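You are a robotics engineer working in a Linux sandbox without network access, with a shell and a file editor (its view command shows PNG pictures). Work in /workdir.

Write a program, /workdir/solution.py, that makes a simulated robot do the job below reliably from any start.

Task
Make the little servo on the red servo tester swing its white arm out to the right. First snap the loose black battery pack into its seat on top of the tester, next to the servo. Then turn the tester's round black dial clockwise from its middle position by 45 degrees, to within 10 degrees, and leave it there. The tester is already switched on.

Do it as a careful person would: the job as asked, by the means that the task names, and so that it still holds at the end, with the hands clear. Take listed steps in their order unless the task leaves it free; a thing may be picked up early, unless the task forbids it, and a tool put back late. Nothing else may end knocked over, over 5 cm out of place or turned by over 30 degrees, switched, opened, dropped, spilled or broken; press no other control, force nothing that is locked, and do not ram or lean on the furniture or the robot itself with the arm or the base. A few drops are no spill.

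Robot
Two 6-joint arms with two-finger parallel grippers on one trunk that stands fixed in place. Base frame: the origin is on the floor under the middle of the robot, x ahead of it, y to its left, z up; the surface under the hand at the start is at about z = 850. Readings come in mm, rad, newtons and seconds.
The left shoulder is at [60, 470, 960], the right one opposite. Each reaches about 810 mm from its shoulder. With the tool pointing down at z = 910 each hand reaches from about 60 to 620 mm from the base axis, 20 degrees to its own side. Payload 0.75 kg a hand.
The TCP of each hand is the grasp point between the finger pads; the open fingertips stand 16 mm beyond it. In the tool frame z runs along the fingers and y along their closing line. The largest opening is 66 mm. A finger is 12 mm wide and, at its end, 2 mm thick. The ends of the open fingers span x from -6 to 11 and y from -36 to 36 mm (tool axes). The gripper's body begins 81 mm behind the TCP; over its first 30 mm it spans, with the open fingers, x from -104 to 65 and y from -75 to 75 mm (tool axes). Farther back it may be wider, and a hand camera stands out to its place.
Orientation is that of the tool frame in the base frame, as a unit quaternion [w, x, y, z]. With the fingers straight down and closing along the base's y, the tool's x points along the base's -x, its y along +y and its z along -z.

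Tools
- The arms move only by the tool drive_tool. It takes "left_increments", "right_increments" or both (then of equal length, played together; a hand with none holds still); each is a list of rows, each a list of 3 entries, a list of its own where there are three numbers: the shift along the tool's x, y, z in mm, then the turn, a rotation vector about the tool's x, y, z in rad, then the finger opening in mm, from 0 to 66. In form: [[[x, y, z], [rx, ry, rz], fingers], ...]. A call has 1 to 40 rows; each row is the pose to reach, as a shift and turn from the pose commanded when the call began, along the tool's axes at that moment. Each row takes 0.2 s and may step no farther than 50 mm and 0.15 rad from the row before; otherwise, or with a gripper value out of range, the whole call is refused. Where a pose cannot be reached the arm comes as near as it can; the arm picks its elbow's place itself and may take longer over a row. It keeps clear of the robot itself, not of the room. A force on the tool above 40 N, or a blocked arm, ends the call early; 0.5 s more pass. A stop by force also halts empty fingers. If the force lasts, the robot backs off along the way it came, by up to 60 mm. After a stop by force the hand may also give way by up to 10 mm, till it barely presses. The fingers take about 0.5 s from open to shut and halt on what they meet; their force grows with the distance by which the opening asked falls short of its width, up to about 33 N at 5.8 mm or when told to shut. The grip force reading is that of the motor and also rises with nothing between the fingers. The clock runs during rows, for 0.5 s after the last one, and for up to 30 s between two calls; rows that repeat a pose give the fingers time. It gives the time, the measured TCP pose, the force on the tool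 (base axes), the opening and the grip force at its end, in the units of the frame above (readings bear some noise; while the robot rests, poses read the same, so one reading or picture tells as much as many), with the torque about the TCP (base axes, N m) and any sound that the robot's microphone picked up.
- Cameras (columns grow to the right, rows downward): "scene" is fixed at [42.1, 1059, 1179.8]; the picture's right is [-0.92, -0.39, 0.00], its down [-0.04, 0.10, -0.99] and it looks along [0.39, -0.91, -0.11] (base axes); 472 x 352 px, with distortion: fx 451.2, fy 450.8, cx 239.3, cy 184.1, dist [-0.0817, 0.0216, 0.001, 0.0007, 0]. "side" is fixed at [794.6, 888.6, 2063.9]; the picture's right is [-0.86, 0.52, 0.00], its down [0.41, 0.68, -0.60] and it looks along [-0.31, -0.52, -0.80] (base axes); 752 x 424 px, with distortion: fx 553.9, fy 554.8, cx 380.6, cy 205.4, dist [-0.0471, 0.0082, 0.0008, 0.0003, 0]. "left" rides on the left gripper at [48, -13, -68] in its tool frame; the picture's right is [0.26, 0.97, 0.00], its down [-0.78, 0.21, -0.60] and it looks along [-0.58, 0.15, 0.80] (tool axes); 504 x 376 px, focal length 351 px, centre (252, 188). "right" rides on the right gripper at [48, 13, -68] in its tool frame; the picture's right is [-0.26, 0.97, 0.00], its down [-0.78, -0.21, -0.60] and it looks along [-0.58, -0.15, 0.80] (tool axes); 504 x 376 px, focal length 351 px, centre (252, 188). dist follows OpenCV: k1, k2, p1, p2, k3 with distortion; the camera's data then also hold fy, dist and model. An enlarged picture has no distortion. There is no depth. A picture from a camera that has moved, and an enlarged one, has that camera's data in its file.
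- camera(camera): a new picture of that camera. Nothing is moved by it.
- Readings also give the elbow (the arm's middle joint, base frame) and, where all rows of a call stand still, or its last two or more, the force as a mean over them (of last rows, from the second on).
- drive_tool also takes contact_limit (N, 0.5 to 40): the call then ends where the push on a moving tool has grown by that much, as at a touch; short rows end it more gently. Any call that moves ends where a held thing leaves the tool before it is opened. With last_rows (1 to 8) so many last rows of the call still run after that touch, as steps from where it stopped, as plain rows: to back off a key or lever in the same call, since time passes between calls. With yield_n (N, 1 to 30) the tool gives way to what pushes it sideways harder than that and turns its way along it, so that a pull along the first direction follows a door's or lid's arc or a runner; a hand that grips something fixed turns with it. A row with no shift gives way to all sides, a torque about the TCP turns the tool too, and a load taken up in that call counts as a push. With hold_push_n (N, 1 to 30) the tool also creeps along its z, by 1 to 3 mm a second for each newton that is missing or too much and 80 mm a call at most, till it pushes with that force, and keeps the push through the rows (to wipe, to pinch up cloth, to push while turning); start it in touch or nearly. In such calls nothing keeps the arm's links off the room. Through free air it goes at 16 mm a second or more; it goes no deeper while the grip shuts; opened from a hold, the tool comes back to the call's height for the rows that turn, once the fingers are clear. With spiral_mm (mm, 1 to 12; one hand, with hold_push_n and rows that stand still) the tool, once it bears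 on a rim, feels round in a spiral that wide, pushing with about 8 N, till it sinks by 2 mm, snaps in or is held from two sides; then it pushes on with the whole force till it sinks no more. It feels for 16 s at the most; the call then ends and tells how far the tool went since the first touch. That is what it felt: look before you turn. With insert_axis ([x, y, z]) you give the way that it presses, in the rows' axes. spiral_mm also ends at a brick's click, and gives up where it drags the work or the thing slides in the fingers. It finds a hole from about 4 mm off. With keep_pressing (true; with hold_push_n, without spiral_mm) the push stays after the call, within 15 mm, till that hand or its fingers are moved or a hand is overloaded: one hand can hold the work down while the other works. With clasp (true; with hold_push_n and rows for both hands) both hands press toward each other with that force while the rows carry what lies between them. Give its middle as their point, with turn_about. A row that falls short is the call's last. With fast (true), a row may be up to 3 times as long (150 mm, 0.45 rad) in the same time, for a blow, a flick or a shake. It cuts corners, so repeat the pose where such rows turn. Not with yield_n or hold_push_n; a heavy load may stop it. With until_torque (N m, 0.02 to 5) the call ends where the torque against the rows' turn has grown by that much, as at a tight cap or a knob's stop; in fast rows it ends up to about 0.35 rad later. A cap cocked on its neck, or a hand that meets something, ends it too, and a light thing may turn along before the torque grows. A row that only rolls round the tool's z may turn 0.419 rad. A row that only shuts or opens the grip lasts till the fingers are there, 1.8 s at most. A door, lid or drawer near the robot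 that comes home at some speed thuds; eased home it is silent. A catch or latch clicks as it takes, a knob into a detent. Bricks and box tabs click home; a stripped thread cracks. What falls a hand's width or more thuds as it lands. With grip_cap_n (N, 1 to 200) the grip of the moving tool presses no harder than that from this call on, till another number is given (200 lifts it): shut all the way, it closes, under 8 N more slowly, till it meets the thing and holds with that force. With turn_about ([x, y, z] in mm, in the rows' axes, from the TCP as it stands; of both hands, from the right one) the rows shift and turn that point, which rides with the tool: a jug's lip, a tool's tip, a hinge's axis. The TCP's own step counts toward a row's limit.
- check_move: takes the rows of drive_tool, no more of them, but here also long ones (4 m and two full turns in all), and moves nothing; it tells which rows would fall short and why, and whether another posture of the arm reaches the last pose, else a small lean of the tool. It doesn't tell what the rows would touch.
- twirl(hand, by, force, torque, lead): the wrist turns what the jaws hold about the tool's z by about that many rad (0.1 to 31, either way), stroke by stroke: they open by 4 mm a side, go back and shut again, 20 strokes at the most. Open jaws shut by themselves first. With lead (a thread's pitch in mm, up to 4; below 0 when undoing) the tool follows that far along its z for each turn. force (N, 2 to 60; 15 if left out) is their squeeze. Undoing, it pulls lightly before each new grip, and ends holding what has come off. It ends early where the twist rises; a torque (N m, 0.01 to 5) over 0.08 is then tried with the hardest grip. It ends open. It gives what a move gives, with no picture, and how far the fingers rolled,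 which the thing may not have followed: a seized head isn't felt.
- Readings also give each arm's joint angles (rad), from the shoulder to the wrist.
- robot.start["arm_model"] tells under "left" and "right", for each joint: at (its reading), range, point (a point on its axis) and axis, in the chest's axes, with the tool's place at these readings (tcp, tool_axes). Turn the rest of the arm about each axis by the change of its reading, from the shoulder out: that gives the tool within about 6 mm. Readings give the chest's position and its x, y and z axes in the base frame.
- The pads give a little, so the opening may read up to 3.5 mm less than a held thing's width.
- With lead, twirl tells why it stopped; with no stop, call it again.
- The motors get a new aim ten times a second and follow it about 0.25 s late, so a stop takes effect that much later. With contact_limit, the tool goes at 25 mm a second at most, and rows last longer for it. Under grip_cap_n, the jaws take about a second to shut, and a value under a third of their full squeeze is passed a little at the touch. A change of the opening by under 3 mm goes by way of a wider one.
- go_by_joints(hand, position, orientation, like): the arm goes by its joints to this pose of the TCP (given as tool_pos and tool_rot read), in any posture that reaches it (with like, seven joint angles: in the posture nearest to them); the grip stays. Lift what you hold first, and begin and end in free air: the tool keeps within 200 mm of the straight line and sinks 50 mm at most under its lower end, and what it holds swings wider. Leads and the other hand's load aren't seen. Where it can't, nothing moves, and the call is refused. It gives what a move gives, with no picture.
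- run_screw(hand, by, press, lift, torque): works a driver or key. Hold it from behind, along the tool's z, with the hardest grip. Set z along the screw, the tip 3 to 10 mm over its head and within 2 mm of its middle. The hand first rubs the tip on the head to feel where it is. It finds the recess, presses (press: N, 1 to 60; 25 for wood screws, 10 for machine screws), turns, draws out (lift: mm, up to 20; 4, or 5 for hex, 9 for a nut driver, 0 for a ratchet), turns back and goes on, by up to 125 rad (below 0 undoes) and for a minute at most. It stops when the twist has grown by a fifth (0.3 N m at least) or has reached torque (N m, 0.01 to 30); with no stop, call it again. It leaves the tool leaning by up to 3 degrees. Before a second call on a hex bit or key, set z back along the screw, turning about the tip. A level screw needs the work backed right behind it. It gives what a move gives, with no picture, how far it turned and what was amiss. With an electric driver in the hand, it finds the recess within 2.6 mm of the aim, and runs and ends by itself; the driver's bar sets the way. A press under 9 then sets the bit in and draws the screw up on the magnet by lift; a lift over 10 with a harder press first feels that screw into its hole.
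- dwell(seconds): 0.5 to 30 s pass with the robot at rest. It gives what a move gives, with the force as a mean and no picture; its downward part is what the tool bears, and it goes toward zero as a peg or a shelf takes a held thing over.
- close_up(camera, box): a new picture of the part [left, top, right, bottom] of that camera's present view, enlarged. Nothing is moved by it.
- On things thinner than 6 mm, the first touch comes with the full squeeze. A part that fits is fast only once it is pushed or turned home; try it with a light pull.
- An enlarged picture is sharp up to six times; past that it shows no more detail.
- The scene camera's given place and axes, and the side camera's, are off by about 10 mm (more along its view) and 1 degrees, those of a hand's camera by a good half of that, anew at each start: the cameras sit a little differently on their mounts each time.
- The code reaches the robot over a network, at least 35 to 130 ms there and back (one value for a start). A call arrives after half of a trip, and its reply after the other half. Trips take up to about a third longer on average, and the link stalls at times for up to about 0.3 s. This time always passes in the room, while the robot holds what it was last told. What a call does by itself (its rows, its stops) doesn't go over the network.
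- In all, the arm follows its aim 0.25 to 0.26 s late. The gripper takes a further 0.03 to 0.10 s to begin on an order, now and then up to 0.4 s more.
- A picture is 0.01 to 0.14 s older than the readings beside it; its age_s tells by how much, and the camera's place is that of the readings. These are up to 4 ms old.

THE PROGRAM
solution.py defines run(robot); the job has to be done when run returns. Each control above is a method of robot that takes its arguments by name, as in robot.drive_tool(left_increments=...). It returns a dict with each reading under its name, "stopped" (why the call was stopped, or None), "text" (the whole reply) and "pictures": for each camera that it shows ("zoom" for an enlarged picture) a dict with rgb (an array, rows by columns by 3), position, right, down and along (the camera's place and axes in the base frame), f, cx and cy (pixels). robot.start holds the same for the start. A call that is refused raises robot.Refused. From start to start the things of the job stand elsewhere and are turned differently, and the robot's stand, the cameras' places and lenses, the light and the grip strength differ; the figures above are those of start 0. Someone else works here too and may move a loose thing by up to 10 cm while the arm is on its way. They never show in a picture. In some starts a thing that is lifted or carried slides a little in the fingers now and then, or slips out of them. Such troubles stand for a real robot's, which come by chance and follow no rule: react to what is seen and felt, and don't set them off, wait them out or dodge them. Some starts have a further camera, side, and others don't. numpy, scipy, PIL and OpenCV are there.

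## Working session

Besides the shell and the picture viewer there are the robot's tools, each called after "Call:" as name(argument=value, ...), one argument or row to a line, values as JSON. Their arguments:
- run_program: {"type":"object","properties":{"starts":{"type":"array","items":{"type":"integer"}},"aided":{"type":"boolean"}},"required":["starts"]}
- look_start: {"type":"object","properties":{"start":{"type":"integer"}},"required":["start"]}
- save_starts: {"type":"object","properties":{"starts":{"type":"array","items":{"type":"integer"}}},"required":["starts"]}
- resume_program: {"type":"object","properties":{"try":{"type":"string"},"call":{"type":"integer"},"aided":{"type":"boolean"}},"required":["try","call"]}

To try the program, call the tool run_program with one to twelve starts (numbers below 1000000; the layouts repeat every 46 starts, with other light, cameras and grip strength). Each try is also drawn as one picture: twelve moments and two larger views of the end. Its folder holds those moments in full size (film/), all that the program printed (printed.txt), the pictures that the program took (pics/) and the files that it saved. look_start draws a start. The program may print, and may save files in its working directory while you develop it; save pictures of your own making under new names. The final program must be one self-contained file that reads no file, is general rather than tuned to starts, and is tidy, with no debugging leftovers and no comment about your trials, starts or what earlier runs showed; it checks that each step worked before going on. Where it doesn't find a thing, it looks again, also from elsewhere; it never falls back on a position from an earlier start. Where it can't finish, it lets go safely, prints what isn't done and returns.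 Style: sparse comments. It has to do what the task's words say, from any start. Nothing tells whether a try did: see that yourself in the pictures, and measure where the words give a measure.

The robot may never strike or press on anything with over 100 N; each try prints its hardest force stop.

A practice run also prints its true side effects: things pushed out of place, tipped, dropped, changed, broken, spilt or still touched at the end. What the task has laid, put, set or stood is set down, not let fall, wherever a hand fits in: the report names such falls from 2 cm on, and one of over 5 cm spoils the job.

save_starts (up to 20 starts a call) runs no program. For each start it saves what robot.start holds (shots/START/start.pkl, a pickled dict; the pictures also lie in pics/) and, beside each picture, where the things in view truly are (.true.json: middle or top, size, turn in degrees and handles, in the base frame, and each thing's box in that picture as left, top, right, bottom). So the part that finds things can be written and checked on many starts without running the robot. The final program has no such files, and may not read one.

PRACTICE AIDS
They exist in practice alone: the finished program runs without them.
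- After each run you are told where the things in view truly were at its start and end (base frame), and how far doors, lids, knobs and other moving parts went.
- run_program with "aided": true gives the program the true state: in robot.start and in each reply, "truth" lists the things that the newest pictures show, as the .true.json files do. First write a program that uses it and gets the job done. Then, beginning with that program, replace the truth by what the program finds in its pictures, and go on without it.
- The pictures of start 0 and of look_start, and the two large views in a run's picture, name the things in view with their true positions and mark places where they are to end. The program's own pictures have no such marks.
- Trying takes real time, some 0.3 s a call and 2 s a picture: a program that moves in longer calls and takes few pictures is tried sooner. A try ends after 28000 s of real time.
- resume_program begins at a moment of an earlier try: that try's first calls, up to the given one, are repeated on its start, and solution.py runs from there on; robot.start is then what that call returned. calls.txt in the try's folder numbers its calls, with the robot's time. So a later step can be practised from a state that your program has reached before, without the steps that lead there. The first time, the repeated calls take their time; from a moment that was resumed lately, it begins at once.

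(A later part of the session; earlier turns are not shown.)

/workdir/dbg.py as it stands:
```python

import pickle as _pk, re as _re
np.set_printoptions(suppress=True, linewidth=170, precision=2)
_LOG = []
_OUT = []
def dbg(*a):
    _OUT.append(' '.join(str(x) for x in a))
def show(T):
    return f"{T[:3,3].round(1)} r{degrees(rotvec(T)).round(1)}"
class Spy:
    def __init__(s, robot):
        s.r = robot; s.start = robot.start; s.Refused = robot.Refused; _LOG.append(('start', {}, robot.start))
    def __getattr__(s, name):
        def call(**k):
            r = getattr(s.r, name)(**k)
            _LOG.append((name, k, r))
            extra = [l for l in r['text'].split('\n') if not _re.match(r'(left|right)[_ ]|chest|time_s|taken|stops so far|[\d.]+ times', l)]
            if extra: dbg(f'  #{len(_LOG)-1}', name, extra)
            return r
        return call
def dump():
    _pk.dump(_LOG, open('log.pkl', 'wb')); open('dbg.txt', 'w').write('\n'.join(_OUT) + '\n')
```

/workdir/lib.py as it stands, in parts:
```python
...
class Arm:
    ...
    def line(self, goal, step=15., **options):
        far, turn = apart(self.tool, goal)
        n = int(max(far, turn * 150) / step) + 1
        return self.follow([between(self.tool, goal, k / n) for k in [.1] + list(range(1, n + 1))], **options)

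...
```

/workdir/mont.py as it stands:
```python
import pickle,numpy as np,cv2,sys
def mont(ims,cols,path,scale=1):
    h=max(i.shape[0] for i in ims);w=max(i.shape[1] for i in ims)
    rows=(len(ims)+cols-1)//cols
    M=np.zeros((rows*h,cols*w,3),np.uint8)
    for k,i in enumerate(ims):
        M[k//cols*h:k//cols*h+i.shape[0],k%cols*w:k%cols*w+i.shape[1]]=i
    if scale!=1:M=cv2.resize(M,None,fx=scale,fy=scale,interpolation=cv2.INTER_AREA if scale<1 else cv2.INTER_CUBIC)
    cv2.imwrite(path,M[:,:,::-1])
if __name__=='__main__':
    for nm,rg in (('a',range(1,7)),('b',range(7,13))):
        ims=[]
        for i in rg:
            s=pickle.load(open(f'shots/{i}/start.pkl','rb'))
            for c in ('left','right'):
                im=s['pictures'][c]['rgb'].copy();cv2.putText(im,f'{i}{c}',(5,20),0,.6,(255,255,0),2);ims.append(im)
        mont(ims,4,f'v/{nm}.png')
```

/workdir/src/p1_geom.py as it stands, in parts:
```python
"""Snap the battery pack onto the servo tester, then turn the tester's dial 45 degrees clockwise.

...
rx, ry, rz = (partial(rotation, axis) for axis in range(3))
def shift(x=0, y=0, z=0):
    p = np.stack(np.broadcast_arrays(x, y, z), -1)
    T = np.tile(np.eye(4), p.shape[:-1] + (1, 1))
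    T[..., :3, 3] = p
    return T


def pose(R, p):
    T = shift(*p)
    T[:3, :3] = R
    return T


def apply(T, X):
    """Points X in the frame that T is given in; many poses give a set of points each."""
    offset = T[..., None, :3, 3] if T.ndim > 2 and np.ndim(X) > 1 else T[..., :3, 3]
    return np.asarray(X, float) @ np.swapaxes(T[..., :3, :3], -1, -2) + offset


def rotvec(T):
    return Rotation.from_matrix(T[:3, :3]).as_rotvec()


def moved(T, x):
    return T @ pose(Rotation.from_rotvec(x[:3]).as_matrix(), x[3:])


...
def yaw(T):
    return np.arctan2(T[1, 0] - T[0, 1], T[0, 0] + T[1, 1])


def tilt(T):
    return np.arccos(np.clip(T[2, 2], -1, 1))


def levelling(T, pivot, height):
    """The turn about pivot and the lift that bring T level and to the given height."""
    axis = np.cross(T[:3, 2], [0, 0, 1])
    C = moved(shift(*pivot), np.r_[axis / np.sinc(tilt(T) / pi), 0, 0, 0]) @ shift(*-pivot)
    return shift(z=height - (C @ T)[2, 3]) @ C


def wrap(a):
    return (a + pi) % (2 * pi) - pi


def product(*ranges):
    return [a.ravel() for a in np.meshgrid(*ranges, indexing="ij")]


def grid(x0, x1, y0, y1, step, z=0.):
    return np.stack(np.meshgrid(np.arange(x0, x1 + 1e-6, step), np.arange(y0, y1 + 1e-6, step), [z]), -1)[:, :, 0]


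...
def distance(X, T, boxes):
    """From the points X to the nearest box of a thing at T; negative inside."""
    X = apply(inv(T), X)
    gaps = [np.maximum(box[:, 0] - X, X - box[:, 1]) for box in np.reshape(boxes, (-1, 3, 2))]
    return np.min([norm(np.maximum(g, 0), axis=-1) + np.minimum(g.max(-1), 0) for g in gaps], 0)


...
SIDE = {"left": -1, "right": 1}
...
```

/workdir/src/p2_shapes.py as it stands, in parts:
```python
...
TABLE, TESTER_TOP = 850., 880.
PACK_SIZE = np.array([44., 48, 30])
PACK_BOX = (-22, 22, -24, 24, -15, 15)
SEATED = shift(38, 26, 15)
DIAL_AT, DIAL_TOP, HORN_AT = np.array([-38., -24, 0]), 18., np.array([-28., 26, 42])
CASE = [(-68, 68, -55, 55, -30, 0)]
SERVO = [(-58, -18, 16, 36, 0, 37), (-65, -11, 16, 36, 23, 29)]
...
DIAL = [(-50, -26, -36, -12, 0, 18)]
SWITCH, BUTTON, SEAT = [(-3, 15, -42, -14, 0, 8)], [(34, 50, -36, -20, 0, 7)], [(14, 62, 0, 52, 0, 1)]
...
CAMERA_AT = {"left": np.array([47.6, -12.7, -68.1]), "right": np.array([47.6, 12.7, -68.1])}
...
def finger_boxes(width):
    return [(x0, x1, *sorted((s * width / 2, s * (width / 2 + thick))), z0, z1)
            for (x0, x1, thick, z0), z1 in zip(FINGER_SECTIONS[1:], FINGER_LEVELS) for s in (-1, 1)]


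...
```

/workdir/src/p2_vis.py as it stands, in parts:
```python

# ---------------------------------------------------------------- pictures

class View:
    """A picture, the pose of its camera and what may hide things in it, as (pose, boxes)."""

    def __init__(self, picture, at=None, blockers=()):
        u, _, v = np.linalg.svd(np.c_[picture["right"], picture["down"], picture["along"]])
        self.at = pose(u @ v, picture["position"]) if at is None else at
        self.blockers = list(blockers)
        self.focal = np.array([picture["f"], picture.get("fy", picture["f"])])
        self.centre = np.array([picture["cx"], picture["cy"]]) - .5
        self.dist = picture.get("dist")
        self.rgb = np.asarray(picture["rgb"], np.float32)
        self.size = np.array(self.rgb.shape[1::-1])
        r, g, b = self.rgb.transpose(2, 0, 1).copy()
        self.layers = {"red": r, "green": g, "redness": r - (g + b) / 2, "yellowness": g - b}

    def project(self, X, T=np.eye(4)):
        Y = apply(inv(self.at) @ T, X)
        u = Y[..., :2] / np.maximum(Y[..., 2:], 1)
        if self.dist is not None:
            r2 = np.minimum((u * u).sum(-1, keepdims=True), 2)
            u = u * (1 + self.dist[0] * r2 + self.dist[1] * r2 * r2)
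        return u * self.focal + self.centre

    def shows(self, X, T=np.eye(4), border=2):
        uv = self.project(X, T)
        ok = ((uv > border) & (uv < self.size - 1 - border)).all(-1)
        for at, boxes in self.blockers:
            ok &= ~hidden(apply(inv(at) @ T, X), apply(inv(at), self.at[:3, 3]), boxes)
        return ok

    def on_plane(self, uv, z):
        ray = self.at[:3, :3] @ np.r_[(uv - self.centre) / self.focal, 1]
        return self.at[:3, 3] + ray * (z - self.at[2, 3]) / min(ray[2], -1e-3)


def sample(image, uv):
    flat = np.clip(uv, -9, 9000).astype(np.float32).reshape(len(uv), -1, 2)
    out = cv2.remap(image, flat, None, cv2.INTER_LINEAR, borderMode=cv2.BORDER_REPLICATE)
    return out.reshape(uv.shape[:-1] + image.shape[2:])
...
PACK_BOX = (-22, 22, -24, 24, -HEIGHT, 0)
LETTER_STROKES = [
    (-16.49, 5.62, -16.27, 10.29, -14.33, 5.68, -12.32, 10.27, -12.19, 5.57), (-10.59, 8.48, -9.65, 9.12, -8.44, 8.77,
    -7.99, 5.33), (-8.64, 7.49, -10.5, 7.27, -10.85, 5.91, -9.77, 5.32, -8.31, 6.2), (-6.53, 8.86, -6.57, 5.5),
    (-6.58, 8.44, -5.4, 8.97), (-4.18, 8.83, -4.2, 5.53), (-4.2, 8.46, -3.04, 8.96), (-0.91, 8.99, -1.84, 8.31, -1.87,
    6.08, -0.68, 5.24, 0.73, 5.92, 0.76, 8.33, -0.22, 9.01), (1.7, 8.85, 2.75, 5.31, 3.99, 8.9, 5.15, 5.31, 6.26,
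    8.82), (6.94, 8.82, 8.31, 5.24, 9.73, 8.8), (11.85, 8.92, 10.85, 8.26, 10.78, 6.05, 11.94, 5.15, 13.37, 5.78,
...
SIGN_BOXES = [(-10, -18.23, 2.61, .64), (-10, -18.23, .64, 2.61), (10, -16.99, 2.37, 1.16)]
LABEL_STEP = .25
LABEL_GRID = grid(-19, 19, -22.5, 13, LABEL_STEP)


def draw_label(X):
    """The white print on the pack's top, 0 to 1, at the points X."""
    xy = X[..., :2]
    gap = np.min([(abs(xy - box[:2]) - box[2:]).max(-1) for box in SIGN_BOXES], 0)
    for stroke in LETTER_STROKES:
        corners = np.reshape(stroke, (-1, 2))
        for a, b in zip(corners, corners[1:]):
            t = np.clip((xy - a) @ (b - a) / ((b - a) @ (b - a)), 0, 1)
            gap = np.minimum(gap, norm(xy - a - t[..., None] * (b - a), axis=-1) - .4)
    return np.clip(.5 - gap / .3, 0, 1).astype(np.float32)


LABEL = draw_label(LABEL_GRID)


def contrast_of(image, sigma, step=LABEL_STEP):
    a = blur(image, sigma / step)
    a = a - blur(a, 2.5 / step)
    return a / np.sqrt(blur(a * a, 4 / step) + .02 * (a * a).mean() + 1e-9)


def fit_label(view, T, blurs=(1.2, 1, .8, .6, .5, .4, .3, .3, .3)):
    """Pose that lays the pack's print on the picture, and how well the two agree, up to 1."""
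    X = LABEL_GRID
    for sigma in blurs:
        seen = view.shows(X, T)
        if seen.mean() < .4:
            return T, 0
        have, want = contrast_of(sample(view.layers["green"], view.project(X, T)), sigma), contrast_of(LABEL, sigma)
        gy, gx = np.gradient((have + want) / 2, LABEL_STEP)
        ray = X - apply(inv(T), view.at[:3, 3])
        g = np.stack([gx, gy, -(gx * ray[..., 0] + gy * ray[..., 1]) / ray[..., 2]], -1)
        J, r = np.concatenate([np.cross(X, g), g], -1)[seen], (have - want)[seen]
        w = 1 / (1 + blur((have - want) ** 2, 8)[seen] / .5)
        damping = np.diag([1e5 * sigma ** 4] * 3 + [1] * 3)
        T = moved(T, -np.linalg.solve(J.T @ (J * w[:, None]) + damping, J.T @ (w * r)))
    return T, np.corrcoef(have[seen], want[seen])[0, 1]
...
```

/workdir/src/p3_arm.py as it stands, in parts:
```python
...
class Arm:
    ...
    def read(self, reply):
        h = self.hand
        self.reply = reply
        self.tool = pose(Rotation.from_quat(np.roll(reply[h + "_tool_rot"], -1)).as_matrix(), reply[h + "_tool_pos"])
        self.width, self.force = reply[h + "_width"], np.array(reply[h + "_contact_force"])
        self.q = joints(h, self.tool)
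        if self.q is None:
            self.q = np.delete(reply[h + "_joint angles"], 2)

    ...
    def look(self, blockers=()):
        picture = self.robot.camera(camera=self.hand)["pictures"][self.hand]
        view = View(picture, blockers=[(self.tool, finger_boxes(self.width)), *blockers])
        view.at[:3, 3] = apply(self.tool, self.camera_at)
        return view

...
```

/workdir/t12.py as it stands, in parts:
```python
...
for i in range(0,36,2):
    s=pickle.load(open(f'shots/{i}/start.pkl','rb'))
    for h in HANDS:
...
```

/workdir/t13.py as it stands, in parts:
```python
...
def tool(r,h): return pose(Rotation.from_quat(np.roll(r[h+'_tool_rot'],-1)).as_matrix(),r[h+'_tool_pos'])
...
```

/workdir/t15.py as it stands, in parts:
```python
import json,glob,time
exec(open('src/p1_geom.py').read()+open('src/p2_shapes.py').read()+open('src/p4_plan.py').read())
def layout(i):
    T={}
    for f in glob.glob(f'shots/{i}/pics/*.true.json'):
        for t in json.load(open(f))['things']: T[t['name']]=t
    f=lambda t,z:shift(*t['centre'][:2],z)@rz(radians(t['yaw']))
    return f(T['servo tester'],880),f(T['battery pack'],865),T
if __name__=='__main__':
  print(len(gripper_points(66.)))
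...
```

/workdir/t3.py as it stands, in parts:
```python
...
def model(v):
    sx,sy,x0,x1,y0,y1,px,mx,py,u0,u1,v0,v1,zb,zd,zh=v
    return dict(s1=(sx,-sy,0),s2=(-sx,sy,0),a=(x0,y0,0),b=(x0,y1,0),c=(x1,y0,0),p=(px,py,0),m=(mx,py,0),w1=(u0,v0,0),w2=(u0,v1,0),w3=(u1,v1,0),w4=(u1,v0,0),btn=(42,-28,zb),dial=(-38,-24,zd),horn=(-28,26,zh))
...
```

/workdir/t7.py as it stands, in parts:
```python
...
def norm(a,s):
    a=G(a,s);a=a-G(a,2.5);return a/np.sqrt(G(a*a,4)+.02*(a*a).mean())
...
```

```bash
cd /workdir && rm -f fit*.pkl && mv src/p2_vis.py src/p3_arm.py old/ && python3 - <<'E'
old=open('old/p2_vis.py').read()
strokes=old[old.index('LETTER_STROKES = ['):old.index('LABEL_STEP = .25')]
new='''
# ---------------------------------------------------------------- pictures

class View:
    """A picture, the pose of its camera and what may hide things in it, as (pose, boxes)."""

    def __init__(self, picture, at, blockers):
        self.at, self.blockers = at, list(blockers)
        self.focal, self.centre = picture["f"], np.array([picture["cx"], picture["cy"]]) - .5
        self.rgb = np.asarray(picture["rgb"], np.float32)
        self.size = np.array(self.rgb.shape[1::-1])
        r, g, b = self.rgb.transpose(2, 0, 1).copy()
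        self.layers = {"red": r, "green": g, "redness": r - (g + b) / 2, "yellowness": g - b}

    def project(self, X, T=np.eye(4)):
        Y = apply(inv(self.at) @ T, X)
        return Y[..., :2] / np.maximum(Y[..., 2:], 1) * self.focal + self.centre

    def shows(self, X, T=np.eye(4), border=2, also=()):
        uv, X = self.project(X, T), apply(T, X)
        ok = ((uv > border) & (uv < self.size - 1 - border)).all(-1)
        for at, boxes in [*self.blockers, *also]:
            ok[ok] = ~hidden(apply(inv(at), X[ok]), apply(inv(at), self.at[:3, 3]), boxes)
        return ok


def camera_pose(picture, position):
    u, _, v = np.linalg.svd(np.c_[picture["right"], picture["down"], picture["along"]])
    return pose(u @ v, position)


def sample(image, uv):
    flat = np.clip(uv, -9, 9000).astype(np.float32).reshape(len(uv), -1, 2)
    out = cv2.remap(image, flat, None, cv2.INTER_LINEAR, borderMode=cv2.BORDER_REPLICATE)
    return out.reshape(uv.shape[:-1] + image.shape[2:])


def blur(image, sigma):
    return cv2.GaussianBlur(np.asarray(image, np.float32), None, sigma)


def hidden(X, eye, boxes):
    """Points whose line of sight passes through one of the boxes."""
    out = np.zeros(X.shape[:-1], bool)
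    ray = eye - X + 1e-9
    for box in np.reshape(boxes, (-1, 3, 2)):
        a, b = (box[:, 0] - X) / ray, (box[:, 1] - X) / ray
        enter, leave = np.minimum(a, b).max(-1), np.maximum(a, b).min(-1)
        out |= (np.maximum(enter, 0) < leave) & (enter < 1)
    return out


def rectangle(x0, x1, y0, y1, step):
    """Points along its sides, away from the corners, and their outward normals."""
    corners = np.array([[x0, y0], [x1, y0], [x1, y1], [x0, y1], [x0, y0]], float)
    points, normals = [], []
    for a, b in zip(corners, corners[1:]):
        length = norm(b - a)
        n = max(1, int(.75 * length / step))
        points += [(a + b) / 2 + (b - a) / length * step * (k - (n - 1) / 2) for k in range(n)]
        normals += [np.array([b[1] - a[1], a[0] - b[0]]) / length] * n
    return np.array(points), np.array(normals)


def circle(x, y, r, step=1.5):
    a = np.linspace(0, 2 * pi, max(8, int(2 * pi * r / step)), endpoint=False)
    normals = np.c_[cos(a), sin(a)]
    return normals * r + [x, y], normals


class Outlines:
    """Edges of upright parts: (kind, outline, [(height, inset), ...], farthest search in mm)."""

    def __init__(self, parts, solids):
        rings = max(len(part[2]) for part in parts)
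        self.points = np.vstack([
            np.stack([np.c_[p - n * inset, np.full(len(p), z)] for z, inset in (profile * rings)[:rings]], 1)
            for _, (p, n), profile, _ in parts])
        self.normals = np.vstack([np.c_[n, np.zeros(len(n))] for _, (_, n), _, _ in parts])
        self.kinds = np.array([kind for kind, (p, _), _, _ in parts for _ in p])
        self.limits = np.array([limit for _, (p, _), _, limit in parts for _ in p])
        self.solids = solids


EDGE_KINDS = {"dark": ("red", -1, .25), "light": ("green", 1, .2), "red": ("redness", 1, .45),
              "yellow": ("yellowness", 1, .35)}


def find_edges(model, view, T, reach):
    """For each visible edge point: the point, its normal in the picture, the edge's place along it, found."""
    eye = apply(inv(T), view.at[:3, 3])
    along = np.cross([0, 0, 1], model.normals)
    outward = np.cross(along, model.points[:, 0] - eye)
    outward *= np.sign((outward * model.normals).sum(1, keepdims=True))
    X = model.points[np.arange(len(along)), np.einsum("nkj,nj->nk", model.points, outward).argmax(1)]
    seen = view.shows(X, T, 6, [(T, model.solids)])
    if seen.sum() < 6:
        return None
    X, along, kinds, limits = X[seen], along[seen], model.kinds[seen], model.limits[seen]
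    uv = view.project(X, T)
    along = view.project(X + along, T) - uv
    normal = np.c_[along[:, 1], -along[:, 0]] / norm(along, axis=1, keepdims=True)
    scale = ((view.project(X + model.normals[seen], T) - uv) * normal).sum(1)
    normal *= np.sign(scale)[:, None]
    s = np.arange(-np.ceil(reach) - 3, np.ceil(reach) + 3.1, .5)
    lines = (uv[:, None, None] + normal[:, None, None] * s[:, None]
             + along[:, None, None] * np.linspace(-.45, .45, 4)[:, None, None])
    s = s[4:-4]
    offset, found = np.zeros(len(X)), np.zeros(len(X), bool)
    for kind in set(kinds):
        layer, sign, contrast = EDGE_KINDS[kind]
        mine = kinds == kind
        profile = cv2.GaussianBlur(sample(view.layers[layer], lines[mine]).mean(1) * sign, (7, 1), 1.2)
        slope, inner, outer = (profile[:, :-2] - profile[:, 2:])[:, 3:-3], profile[:, :-8], profile[:, 8:]
        step = (inner - outer) / (abs(inner) + abs(outer) + 4)
        limit = np.clip(limits[mine] * abs(scale[mine]), 1.5, reach)[:, None]
        peak = np.pad((slope[:, 1:-1] >= slope[:, :-2]) & (slope[:, 1:-1] > slope[:, 2:]), ((0, 0), (1, 1)))
        peak &= (abs(s) <= limit) & (step > .6 * contrast) & (inner - outer > 3)
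        score = peak * np.minimum(step, 2 * contrast) * (1 - .4 * (s / limit) ** 2)
        row, k = np.arange(len(score)), np.clip(score.argmax(1), 1, len(s) - 2)
        a, b, c = slope[row, k - 1], slope[row, k], slope[row, k + 1]
        offset[mine] = s[k] + .25 * np.clip((a - c) / np.minimum(a - 2 * b + c, -1e-6), -1, 1)
        found[mine] = score[row, k] > 0
    return X, normal, (uv * normal).sum(1) + offset, found


def fit_edges(model, view, guess, reaches, trust=(0,) * 6):
    """Pose that lays the model's edges on the picture's, the share of them that fit, and their number."""
    T, nudges = guess, np.diag([1e-4] * 3 + [1e-2] * 3)
    for reach in reaches:
        if (edges := find_edges(model, view, T, reach)) is None:
            return guess, 0, 0
        X, normal, at, found = edges

        def misses(T):
            return (view.project(X, T) * normal).sum(1) - at

        for share in (.5, .35, .25):
            r, D = misses(T), inv(guess) @ T
            J = np.stack([(misses(moved(T, d)) - r) / d.sum() for d in nudges], 1)
            w = found / (1 + (r / max(reach * share, .4)) ** 2) ** 2
            damping = np.diag(np.add([30 * reach ** 2] * 3 + [.01] * 3, trust))
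            pull = J.T @ (w * r) + trust * np.r_[rotvec(D), D[:3, 3]]
            T = moved(T, -np.linalg.solve(J.T @ (J * w[:, None]) + damping, pull))
    fits = found & (abs(misses(T)) < .8)
    return T, fits.mean(), fits.sum()


# ---------------------------------------------------------------- seeing the tester

CELL = 4.
GROUND = grid(240, 860, -640, 640, CELL, TABLE)
FLAT = [(0, 0)]
SEAT_PARTS = [("dark", rectangle(14, 62, 0, 52, 2), FLAT, 99), ("light", rectangle(45.3, 50.7, 15.7, 18.3, 1.2), FLAT, 3),
              ("light", rectangle(25, 31, 14.7, 16.05, 2.2), FLAT, 2), ("yellow", circle(28, 26, 4.45), [(0, 0), (.5, 0)], 3),
              ("light", rectangle(27.3, 28.7, 12.4, 18.4, 2.2), FLAT, 2), ("yellow", circle(48, 26, 4.45), [(0, 0), (.5, 0)], 3)]
OTHER_PARTS = [("dark", rectangle(-3, 15, -42, -14, 2), FLAT, 99),
               ("dark", circle(*DIAL_AT[:2], 13.5, 2), [(0, 0), (2, 0), (DIAL_TOP, 2.2)], 99),
               ("dark", circle(-3.6, 44, 4.6, 2.5), FLAT, 99),
               ("red", rectangle(-67.6, 67.6, -54.7, 54.7, 4), [(-24.3, 0), (-3.5, 0), (0, 3.5)], 99),
               ("yellow", circle(42, -28, 7.8), [(0, 0), (5.6, 0), (6.6, 1)], 99),
               ("light", circle(*HORN_AT[:2], 5.5), [(39.3, 0), (42.3, 0)], 4),
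               *[("light", circle(x, y, 2.1), [(.3, 0)], 3) for x, y in ((-62, -49), (62, -49), (-62, 49))]]
SOLIDS = [(-58, -18, 16, 36, 0, 36), (-65, -11, 16, 36, 24, 28), (-46, -30, -32, -16, 0, 17), (1, 11, -38, -18, 0, 6)]
BARE_TESTER = Outlines(SEAT_PARTS + OTHER_PARTS, SOLIDS)
LOADED_TESTER = Outlines(OTHER_PARTS, SOLIDS + [(15, 61, 1, 51, 0, 30)])


@lru_cache
def tester_pattern(turn):
    X = apply(rz(-turn), grid(-104, 104, -104, 104, CELL))
    outside, dark = distance(X, np.eye(4), CASE), distance(X, np.eye(4), SEAT + SERVO + DIAL + SWITCH) <= 0
    return np.where(outside > 0, -outside / 25 * (outside < 20), np.where(dark, -1.5, 1)).astype(np.float32)


def fit_tester(view, model, guess):
    T, share, count = fit_edges(model, view, guess, (16, 12, 9, 6, 4, 2, 2))
    dbg("    tester", show(T), round(share, 2), count)
    return (T, count) if share > .5 and count > 60 and tilt(T) < .25 else (None, 0)


def search_tester(view, model):
    X = GROUND + [0, 0, TESTER_TOP - TABLE]
    r, g, _ = sample(view.rgb, view.project(X)).transpose(2, 0, 1)
    red = view.shows(X) * np.clip(((r - g) / (r + g + 10) - .25) * 8, -1, 1)
    turns = radians(np.arange(0, 360, 7.5))
    scores = np.array([cv2.filter2D(red, -1, tester_pattern(turn), borderType=cv2.BORDER_CONSTANT) for turn in turns])
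    scores = (scores * (blur(red > 0, 8) > .2)).reshape(len(turns), -1)
    best = scores.max(1)
    peaks = np.flatnonzero((best >= np.roll(best, 1)) & (best > np.roll(best, -1)) & (best > .6 * best.max()))
    guesses = [shift(*X.reshape(-1, 3)[scores[k].argmax()]) @ rz(turns[k]) for k in peaks]
    return max((fit_tester(view, model, T) for T in guesses), key=lambda fit: fit[1], default=[None])[0]


def read_dial(view, tester):
    """Clockwise angle of the dial's white mark from the middle position, or None."""
    angles, step = radians(np.arange(-120, 120)), .2
    X = apply(rz(-angles), grid(-3.6, 3.6, 3.2, 8.8, step).reshape(-1, 3)).reshape(len(angles), -1, 37, 3)
    top = tester @ shift(*DIAL_AT[:2], DIAL_TOP)
    light = np.log(sample(view.layers["green"], view.project(X, top)) + 5)
    ridge = light[..., 7:-7] - np.maximum(light[..., :-14], light[..., 14:])
    ridge = np.minimum(ridge[..., :-2], np.minimum(ridge[..., 1:-1], ridge[..., 2:]))
    score = (ridge.mean(1) + np.percentile(ridge, 20, axis=1)).max(1) / 2
    dbg("    mark", degrees(angles[score.argmax()]), round(score.max(), 2))
    if score.max() < .25 or not view.shows(X[score.argmax(), :, 18], top).all():
        return None
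    return np.average(angles, weights=np.maximum(score - .85 * score.max(), 0))


def bare_ground(view, things):
    """For each cell of the table: 1 where it is bare, -1 where something lies, 0 where it isn't seen."""
    light, unit = np.log(view.rgb + 8), view.focal / (view.at[2, 3] - TABLE)
    kernel = np.ones((int(4 * unit) * 2 + 1,) * 2, np.uint8)
    green = blur(light[..., 1], .7)
    thin = np.maximum(*(cv2.morphologyEx(green, op, kernel) for op in (cv2.MORPH_BLACKHAT, cv2.MORPH_TOPHAT)))
    hue = blur(light[..., ::2] - light[..., 1:2], 1)
    uv, seen = view.project(GROUND), view.shows(GROUND, border=6, also=things)
    seen = cv2.erode(seen.astype(np.uint8), np.ones((5, 5))) > 0
    if not seen.any():
        return seen * 0
    hue = norm(hue - np.median(sample(hue, uv)[seen], 0), axis=-1)
    odd = (thin > .3) | (hue > .4) | (green < np.percentile(sample(green, uv)[seen], 75) - 1.5)
    return seen * np.where(sample(cv2.dilate(np.float32(odd), np.ones((3, 3))), uv) > .5, -1, 1)


# ---------------------------------------------------------------- seeing the pack

''' + strokes + '''LABEL_STEP = .25
LABEL_GRID = grid(-19, 19, -22.5, 13, LABEL_STEP, PACK_BOX[5])


def draw_label(X):
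    """The white print on the pack's top, 0 to 1, at the points X."""
    xy = X[..., :2]
    gap = np.min([(abs(xy - box[:2]) - box[2:]).max(-1) for box in SIGN_BOXES], 0)
    for stroke in LETTER_STROKES:
        corners = np.reshape(stroke, (-1, 2))
        for a, b in zip(corners, corners[1:]):
            t = np.clip((xy - a) @ (b - a) / ((b - a) @ (b - a)), 0, 1)
            gap = np.minimum(gap, norm(xy - a - t[..., None] * (b - a), axis=-1) - .4)
    return np.clip(.5 - gap / .3, 0, 1).astype(np.float32)


LABEL = draw_label(LABEL_GRID)


def contrast_of(image, sigma, step=LABEL_STEP):
    a = blur(image, sigma / step)
    a = a - blur(a, 2.5 / step)
    return a / np.sqrt(blur(a * a, 4 / step) + .02 * (a * a).mean() + 1e-9)


def fit_label(view, T):
    """Pose that lays the pack's print on the picture, and how well the two agree, up to 1."""
    X = LABEL_GRID
    for sigma in (1.2, 1, .8, .6, .5, .4, .3, .3, .3):
        seen = view.shows(X[::4, ::4], T).repeat(4, 0).repeat(4, 1)[:X.shape[0], :X.shape[1]]
        if seen.mean() < .4:
            return T, 0
        have, want = contrast_of(sample(view.layers["green"], view.project(X, T)), sigma), contrast_of(LABEL, sigma)
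        gy, gx = np.gradient((have + want) / 2, LABEL_STEP)
        ray = X - apply(inv(T), view.at[:3, 3])
        g = np.stack([gx, gy, -(gx * ray[..., 0] + gy * ray[..., 1]) / ray[..., 2]], -1)
        J, r = np.concatenate([np.cross(X - [0, 0, PACK_BOX[5]], g), g], -1)[seen], (have - want)[seen]
        w = 1 / (1 + blur((have - want) ** 2, 8)[seen] / .5)
        damping = np.diag([1e5 * sigma ** 4] * 3 + [1] * 3)
        x = -np.linalg.solve(J.T @ (J * w[:, None]) + damping, J.T @ (w * r))
        T = moved(T @ shift(z=PACK_BOX[5]), x) @ shift(z=-PACK_BOX[5])
    return T, np.corrcoef(have[seen], want[seen])[0, 1]


def search_label(view, T, radius, turns=(0,), lifts=(0,)):
    """The pack within radius of the pose T, turned by one of turns and nearer by one of lifts; or None."""
    want = contrast_of(cv2.resize(blur(LABEL, 2), (39, 36), interpolation=cv2.INTER_AREA), .6, 1)
    X = grid(-19 - radius, 19 + radius, -22.25 - radius, 12.75 + radius, 1, PACK_BOX[5])
    toward = apply(inv(T), view.at[:3, 3])
    image = blur(view.layers["green"], .4 * view.focal / norm(toward))
    guesses = []
    for turn, lift in itertools.product(turns, lifts):
        U = T @ shift(*toward / norm(toward) * lift) @ rz(radians(turn))
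        score = cv2.matchTemplate(contrast_of(sample(image, view.project(X, U)), .6, 1), want, cv2.TM_CCOEFF_NORMED)
        _, best, _, (x, y) = cv2.minMaxLoc(score)
        guesses.append((best, U @ shift(x - radius, y - radius)))
    for _, U in sorted(guesses, key=lambda guess: -guess[0])[:3]:
        U, match = fit_label(view, U)
        dbg("    label", show(U), round(match, 2))
        if match > .7:
            return U
    return None


def box_scores(view, light, T, box):
    """How well a dark box at each of the poses T explains the picture, up to 1."""
    rim, normal = rectangle(*box[:4], 4)
    eye = apply(inv(T), view.at[:3, 3])
    z = np.where(eye[:, :2] @ normal.T > (rim * normal).sum(1), box[4], box[5])
    outer, inner = (np.dstack([np.broadcast_to(rim + out * normal, z.shape + (2,)), z]) for out in (2, -2))
    top = np.array([(x * box[1], y * box[3], box[5]) for x in (-.9, -.45, 0, .45, .9) for y in (-.9, -.45, 0, .45, .9)])
    outer, inner, top = (sample(light, view.project(X, T)) for X in (outer, inner, top))
    step = np.clip((outer - inner)[..., 0] / .7, -.5, 1) * (outer[..., 2] > .9) * (inner[..., 2] > .9)
    return step.mean(1) - np.maximum(np.clip(top[..., 0] / .5, 0, 1).mean(1) - .25, 0) - 2 * top[..., 1].mean(1)


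def search_box(view, level, allowed=lambda X: True):
    """Pose and box of a black thing of the pack's size that rests at that level, or None."""
    X = GROUND + [0, 0, level - TABLE + 25]
    r, g, b = np.log(blur(view.rgb, .7) + 6).transpose(2, 0, 1)
    uv, seen = view.project(X), view.shows(X)
    if not seen.any():
        return None
    rows, columns = np.mgrid[:view.size[1]:4, :view.size[0]:4]
    rays = np.dstack([(np.dstack([columns, rows]) - view.centre) / view.focal, np.ones(rows.shape)])
    clear = cv2.resize(np.float32(view.shows(300 * rays, view.at)), view.size)
    light = np.dstack([r - np.percentile(sample(r, uv)[seen], 85) + 1.1, np.clip(3 * (r - b) - 1.5, 0, 1), clear])
    dark = seen * (sample(light, uv)[..., 0] < 0)
    blobs = (blur(dark, 3) - .7 * blur(dark | ~seen, 9)) * allowed(X)
    peaks = (blobs == cv2.dilate(blobs, np.ones((7, 7)))) & (blobs > .1)
    found = []
    for at, box in itertools.product(X[peaks][np.argsort(-blobs[peaks])[:5]], (FLAT_BOX, STANDING_BOX)):
        T = shift(at[0], at[1], level + box[5])
        for steps, turns in ((np.arange(-15, 16, 3), np.arange(0, 180, 10)), (np.arange(-2, 2.1, .8), np.arange(-6, 7, 2))):
            x, y, turn = product(steps, steps, radians(turns))
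            tries = shift(x, y) @ T @ rz(turn)
            scores = box_scores(view, light, tries, box)
            T = tries[scores.argmax()]
        found.append((scores.max(), T, box))
    dbg("    boxes", [(round(s, 2), T[:2, 3].round(), b[1]) for s, T, b in sorted(found, key=lambda f: -f[0])[:3]])
    score, T, box = max(found, key=lambda box: box[0], default=(0, None, None))
    return (T, box) if score > .55 else None


# ---------------------------------------------------------------- seeing the fingers

FINGER_OUTLINE = np.array([[-11.5, 35.5, -14], [-1.6, 33, 16], [8.8, 33, 16], [14.6, 46.9, -14]])


def fingers_offset(view, tool, image):
    """Where the open fingertips appear in the image, relative to where they should."""
    t = np.linspace(.12, .88, 10)[:, None]
    sides = [(a * [1, s, 1], b * [1, s, 1]) for s in (1, -1) for a, b in zip(FINGER_OUTLINE, FINGER_OUTLINE[1:])]
    X = np.vstack([a + t * (b - a) for a, b in sides])
    along = np.repeat([(b - a) / norm(b - a) for a, b in sides], len(t), 0)
    uv = view.project(X, tool)
    along = view.project(X + along, tool) - uv
    normal = (np.c_[along[:, 1], -along[:, 0]] / norm(along, axis=1, keepdims=True)).reshape(2, -1, 2)
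    uv = uv.reshape(normal.shape)
    normal = (normal * np.sign(((uv - uv.mean(1, keepdims=True)) * normal).sum((1, 2), keepdims=True))).reshape(-1, 2)
    best = np.zeros(3)
    for step, count, gap in ((1.5, 12, 6), (.5, 4, 3), (.15, 4, 1.5)):
        tries = best + step * np.transpose(product(*[range(-count, count + 1)] * 3))
        uv = view.project(X + tries[:, None], tool)
        scores = np.clip(sample(image, uv + gap * normal) - sample(image, uv - gap * normal), -1, gap ** .5 / 2).mean(1)
        best = tries[scores.argmax()]
    dbg("    fingers", best, round(scores.max(), 2))
    return best
'''
open('src/p3_vis.py','w').write(new)
s=open('src/p2_shapes.py').read()
s=s.replace("PACK_SIZE = np.array([44., 48, 30])\nPACK_BOX = (-22, 22, -24, 24, -15, 15)\n","PACK_BOX = (-22, 22, -24, 24, -15, 15)\nFLAT_BOX, STANDING_BOX = (-23, 23, -23, 23, -15, 15), (-15, 15, -23, 23, -23, 23)\n")
open('src/p2_shapes.py','w').write(s)
E
cat > t18.py <<'E'
import pickle,json,glob,time,sys
exec(''.join(open(f).read() for f in ('src/p1_geom.py','dbg.py','src/p2_shapes.py','src/p3_vis.py')))
def tool_of(r,h): return pose(Rotation.from_quat(np.roll(r[h+'_tool_rot'],-1)).as_matrix(),r[h+'_tool_pos'])
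def mkview(r,h):
    p=r['pictures'][h];tool=tool_of(r,h);v=View(p,camera_pose(p,apply(tool,CAMERA_AT[h])),[(tool,finger_boxes(66.))])
    o=fingers_offset(v,tool,blur(np.log(v.rgb.sum(2)+20),1));v.at[:3,3]=apply(tool,CAMERA_AT[h]-o);return v,tool
if __name__=='__main__':
  for i in range(int(sys.argv[1]),int(sys.argv[2])):
    s=pickle.load(open(f'shots/{i}/start.pkl','rb'))
    W={}
    for f in glob.glob(f'shots/{i}/pics/*.true.json'):
        for t in json.load(open(f))['things']: W[t['name']]=t
    for h in SIDE:
        _OUT.clear();v,tool=mkview(s,h);t0=time.time()
        T=search_tester(v,BARE_TESTER);t1=time.time()
        tt=W['servo tester'];TT=shift(*tt['centre'][:2],880)@rz(radians(tt['yaw']));vis=v.shows(grid(-60,60,-50,50,10),TT).mean()
        bb=W['battery pack'];BB=shift(*bb['centre'])@rz(radians(bb['yaw']));visb=v.shows(grid(-24,24,-24,24,8,15),BB).mean()
        msg=f'{i} {h[0]} vis {vis:.2f} '
        if T is not None:
            C=levelling(T,tool[:3,3],880);v.at=C@v.at;v.blockers=[(C@tool,finger_boxes(66.))];T=C@T;msg+=f'T err {(T-TT)[:2,3].round()} {degrees(wrap(yaw(T)-yaw(TT))):.0f} '
        msg+=str([o.split(']')[-1] for o in _OUT if 'tester' in o])
        b=search_box(v,TABLE,(lambda X:True) if T is None else lambda X:distance(X,T@shift(z=10),CASE)>10)
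        msg+=f' | pack vis {visb:.2f} '+('-' if b is None else f'{(b[0]-BB)[:2,3].round()} {degrees(yaw(b[0]))%90:.0f}')+_OUT[-1][9:].replace('array','').replace('np.float32','').replace('np.float64','')+f' {t1-t0:.1f} {time.time()-t1:.1f}'
        print(msg,flush=True)
E
python3 t18.py 0 18
```

```text
0 l vis 0.00 [] | pack vis 0.00 [333. 853.] 0 [((0.59), ([783., 653.]), 15), ((0.45), ([718., 582.]), 23), ((0.45), ([769., 651.]), 23)] 1.0 0.5
0 r vis 0.03 [' 0.09 24', ' 0.1 28', ' 0.07 23', ' 0.11 28'] | pack vis 1.00 [  5. -25.] 88 [((0.89), ([ 455., -225.]), 15), ((0.7), ([ 464., -208.]), 23), ((-0.06), ([ 799., -141.]), 15)] 1.4 0.5
1 l vis 0.91 [' 0.13 44', ' 0.18 68', ' 0.08 29', ' 0.09 32', ' 0.1 32', ' 0.09 31', ' 0.11 36', ' 0.23 84', ' 0.49 166', ' 0.23 80'] | pack vis 0.00 - [((0.45), ([605., 408.]), 23), ((0.42), ([595., 403.]), 15), ((0.06), ([728., 275.]), 15)] 2.0 0.6
1 r vis 0.08 [] | pack vis 0.96 - [((0.48), ([476.,  61.]), 23), ((0.43), ([467.,  64.]), 15), ((0.05), ([ 269., -163.]), 15)] 0.4 0.3
2 l vis 1.00 T err [-1.  6.] 1 [' 0.08 30', ' 0.73 256', ' 0.08 29'] | pack vis 0.00 [280. 157.] 84 [((0.63), ([730., 157.]), 23), ((0.51), ([559., 312.]), 23), ((0.49), ([546., 304.]), 15)] 1.0 0.7
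2 r vis 0.00 [] | pack vis 0.73 - [((0.47), ([449.,   7.]), 15), ((0.4), ([456.,   7.]), 23)] 0.4 0.3
3 l vis 0.41 [' 0.07 19', ' 0.08 22', ' 0.06 18', ' 0.04 11', ' 0.14 43'] | pack vis 0.00 [ 97. 324.] 4 [((0.6), ([547.,  74.]), 23), ((0.59), ([523.,  95.]), 15), ((0.51), ([535.,  61.]), 15)] 1.2 0.6
3 r vis 0.38 [' 0.14 33', ' 0.09 29', ' 0.05 15', ' 0.05 17', ' 0.13 30', ' 0.14 43'] | pack vis 1.00 [1. 3.] 4 [((0.93), ([ 451., -247.]), 15), ((0.9), ([ 456., -248.]), 23), ((0.47), ([ 520., -123.]), 15)] 1.5 0.7
4 l vis 0.00 [' 0.11 28', ' 0.11 30', ' 0.08 25', ' 0.12 23'] | pack vis 0.00 [290. 743.] 0 [((0.57), ([740., 643.]), 15), ((0.47), ([630., 634.]), 15), ((0.41), ([738., 638.]), 23)] 0.9 0.6
4 r vis 0.15 [' 0.17 15', ' 0.18 24', ' 0.16 42', ' 0.26 33', ' 0.16 36', ' 0.06 14', ' 0.04 11', ' 0.17 28'] | pack vis 1.00 [1. 3.] 86 [((0.9), ([451., -97.]), 15), ((0.54), ([434., -96.]), 23), ((0.49), ([783.,  65.]), 15)] 1.4 0.5
5 l vis 0.55 [' 0.08 27', ' 0.1 32', ' 0.06 15', ' 0.08 23', ' 0.06 16', ' 0.12 27', ' 0.12 28'] | pack vis 0.00 [ 80. 335.] 10 [((0.6), ([530., 135.]), 15), ((0.51), ([571., 115.]), 15), ((0.49), ([580., 117.]), 23)] 1.4 0.7
5 r vis 0.08 [] | pack vis 1.00 [14.  6.] 4 [((0.92), ([ 464., -194.]), 15), ((0.86), ([ 469., -195.]), 23), ((-0.02), ([809., -63.]), 15)] 0.5 0.4
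6 l vis 0.79 T err [8. 3.] -0 [' 0.15 47', ' 0.07 23', ' 0.11 36', ' 0.7 213', ' 0.11 38', ' 0.2 62'] | pack vis 0.00 [109. 193.] 62 [((0.72), ([609.,  43.]), 23), ((0.56), ([585., 164.]), 15), ((0.53), ([610., 207.]), 23)] 1.3 0.7
6 r vis 0.00 [] | pack vis 1.00 [-20.  21.] 4 [((0.84), ([ 480., -129.]), 15), ((0.84), ([ 485., -128.]), 23), ((0.38), ([ 877., -399.]), 15)] 0.4 0.5
7 l vis 0.00 [] | pack vis 0.00 [203. 805.] 80 [((0.56), ([653., 655.]), 23), ((0.53), ([579., 629.]), 23), ((0.47), ([753., 615.]), 23)] 0.4 0.4
7 r vis 0.01 [] | pack vis 1.00 [ 1. -4.] 10 [((0.91), ([ 451., -154.]), 15), ((0.61), ([ 433., -156.]), 23), ((-0.11), ([772., -77.]), 15)] 0.4 0.3
8 l vis 0.51 [' 0.07 18', ' 0.07 16', ' 0.08 19', ' 0.09 26', ' 0.11 25', ' 0.14 17', ' 0.2 33'] | pack vis 0.00 [104. 342.] 14 [((0.62), ([554.,  92.]), 15), ((0.57), ([568.,  96.]), 23), ((0.4), ([727., -48.]), 23)] 2.2 0.7
8 r vis 0.00 [] | pack vis 1.00 [ 3. -1.] 88 [((0.94), ([ 453., -251.]), 15), ((0.91), ([ 454., -245.]), 23)] 0.6 0.3
9 l vis 1.00 T err [-1. 16.] 4 [' 0.08 27', ' 0.1 36', ' 0.13 46', ' 0.72 243'] | pack vis 0.00 [ 98. 368.] 20 [((0.57), ([548., 268.]), 15), ((0.53), ([533., 257.]), 15), ((0.53), ([545., 263.]), 23)] 1.3 0.8
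9 r vis 0.10 [' 0.13 32', ' 0.03 6', ' 0.07 16', ' 0.1 24', ' 0.09 25', ' 0.17 42'] | pack vis 1.00 [-14.   5.] 86 [((0.81), ([436., -95.]), 15), ((0.62), ([421., -89.]), 23), ((-0.19), ([708.,  -1.]), 15)] 1.1 0.3
10 l vis 0.78 T err [ 7. 15.] 2 [' 0.1 35', ' 0.1 33', ' 0.1 31', ' 0.91 315', ' 0.14 48', ' 0.07 24', ' 0.13 44', ' 0.21 62'] | pack vis 0.00 [107. 366.] 6 [((0.61), ([607., 316.]), 23), ((0.58), ([586., 317.]), 15), ((0.57), ([595., 313.]), 15)] 1.6 0.6
10 r vis 0.04 [' 0.08 15', ' 0.04 8', ' 0.06 14', ' 0.04 9'] | pack vis 1.00 [-22.  -2.] 6 [((0.62), ([478., -52.]), 15), ((0.57), ([465., -54.]), 23), ((-0.12), ([742.,  21.]), 15)] 0.9 0.3
11 l vis 0.71 T err [ 4. -9.] -0 [' 0.14 47', ' 0.07 21', ' 0.04 13', ' 0.1 33', ' 0.71 130', ' 0.19 45', ' 0.3 46', ' 0.17 55', ' 0.14 27'] | pack vis 0.22 - [((0.53), ([567., 420.]), 23), ((0.52), ([557., 393.]), 15), ((0.3), ([852., 450.]), 15)] 1.7 0.6
11 r vis 0.00 [] | pack vis 0.00 - [] 0.4 0.2
12 l vis 0.59 T err [ 4. 21.] 3 [' 0.19 66', ' 0.66 182', ' 0.1 27', ' 0.08 21', ' 0.15 51', ' 0.18 63', ' 0.18 50', ' 0.12 40', ' 0.19 53', ' 0.12 29', ' 0.17 55'] | pack vis 0.00 [ 74. 365.] 16 [((0.56), ([524., 115.]), 15), ((0.51), ([546., 116.]), 23), ((0.22), ([629., 211.]), 23)] 1.9 0.6
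12 r vis 0.31 [' 0.06 15', ' 0.1 21', ' 0.06 16', ' 0.05 12', ' 0.03 8', ' 0.12 32'] | pack vis 1.00 [5. 6.] 2 [((0.9), ([ 455., -244.]), 23), ((0.79), ([ 448., -240.]), 15), ((-0.15), ([ 625., -111.]), 15)] 1.1 0.4
13 l vis 1.00 T err [-3. 23.] 3 [' 0.11 41', ' 0.14 53', ' 0.12 42', ' 0.15 51', ' 0.1 35', ' 0.75 261', ' 0.1 37', ' 0.1 34', ' 0.16 56', ' 0.13 45'] | pack vis 0.00 - [((0.51), ([549., 326.]), 23), ((0.5), ([536., 328.]), 15), ((0.38), ([539., 179.]), 15)] 2.0 0.6
13 r vis 0.00 [] | pack vis 0.51 [ 12. -28.] 82 [((0.83), ([462., -28.]), 15), ((0.83), ([470., -26.]), 23), ((0.07), ([875.,  19.]), 15)] 0.4 0.3
14 l vis 0.00 [] | pack vis 0.00 [ 99. 350.] 16 [((0.63), ([549., 100.]), 15), ((0.56), ([569., 108.]), 23), ((0.51), ([549.,  57.]), 23)] 0.4 0.6
14 r vis 0.87 T err [ 0. -3.] -1 [' 0.18 57', ' 0.09 33', ' 0.74 230', ' 0.16 57'] | pack vis 1.00 [-10.   8.] 86 [((0.89), ([ 440., -242.]), 15), ((0.68), ([728., -56.]), 23), ((0.6), ([ 448., -235.]), 23)] 1.0 0.5
15 l vis 0.70 T err [0. 1.] -0 [' 0.08 26', ' 0.56 164', ' 0.11 33', ' 0.12 42', ' 0.12 37', ' 0.11 34', ' 0.18 47', ' 0.18 49', ' 0.18 46', ' 0.1 32'] | pack vis 0.00 - [((0.5), ([540.,  99.]), 15), ((0.49), ([554., 105.]), 23), ((0.23), ([654., 207.]), 23)] 1.9 0.6
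15 r vis 0.00 [] | pack vis 0.96 [-5. -8.] 4 [((0.72), ([ 445., -258.]), 15), ((0.58), ([ 452., -264.]), 23), ((0.37), ([ 843., -242.]), 23)] 0.5 0.4
16 l vis 0.62 T err [-5. -2.] -0 [' 0.08 26', ' 0.14 41', ' 0.13 34', ' 0.08 27', ' 0.88 189', ' 0.14 38', ' 0.13 40', ' 0.17 55'] | pack vis 0.00 [ 99. 328.] 8 [((0.58), ([549., 178.]), 23), ((0.53), ([547., 197.]), 23), ((0.52), ([535., 190.]), 15)] 1.5 0.6
16 r vis 0.00 [] | pack vis 0.76 [ -9. -11.] 0 [((0.65), ([ 441., -161.]), 15), ((0.58), ([ 430., -165.]), 23), ((0.37), ([ 871., -129.]), 15)] 0.4 0.4
17 l vis 0.77 T err [-5. -9.] -2 [' 0.11 28', ' 0.1 34', ' 0.05 10', ' 0.08 23', ' 0.1 32', ' 0.18 41', ' 0.6 142'] | pack vis 0.00 - [((0.52), ([548., 296.]), 15), ((0.51), ([562., 302.]), 23), ((0.49), ([559., 344.]), 23)] 1.3 0.5
17 r vis 0.01 [] | pack vis 1.00 [15.  9.] 0 [((0.9), ([465.,   9.]), 23), ((0.84), ([456.,   2.]), 15)] 0.4 0.2
```

```bash
cd /workdir && cat > t19.py <<'E'
from t18 import *
from mont import mont
def draw_box(im,v,T,box,c):
    C=np.array(list(itertools.product(box[:2],box[2:4],box[4:])));uv=v.project(C,T)
    for a in range(8):
        for b in range(a):
            if bin(a^b).count('1')==1: cv2.line(im,tuple(uv[a].round().astype(int)),tuple(uv[b].round().astype(int)),c,1)
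def bright(v): return (255*(v.rgb/255)**.65).astype('uint8').copy()
if __name__=='__main__':
  ims=[]
  for a in sys.argv[1:]:
    i,h=a[:-1],{'l':'left','r':'right'}[a[-1]]
    s=pickle.load(open(f'shots/{i}/start.pkl','rb'));v,tool=mkview(s,h);im=bright(v)
    T=search_tester(v,BARE_TESTER)
    if T is not None: draw_box(im,v,T,CASE[0],(0,255,0))
    b=search_box(v,TABLE,(lambda X:True) if T is None else lambda X:distance(X,T@shift(z=10),CASE)>10)
    if b: draw_box(im,v,*b,(255,255,0))
    cv2.putText(im,a,(5,20),0,.6,(255,255,0),2);ims.append(im)
  mont(ims,3,'v/a.png',1)
E
python3 t19.py 1l 1r 2l 5l 6l 8l 10r 12r 14r
```

```text
(no output)
```

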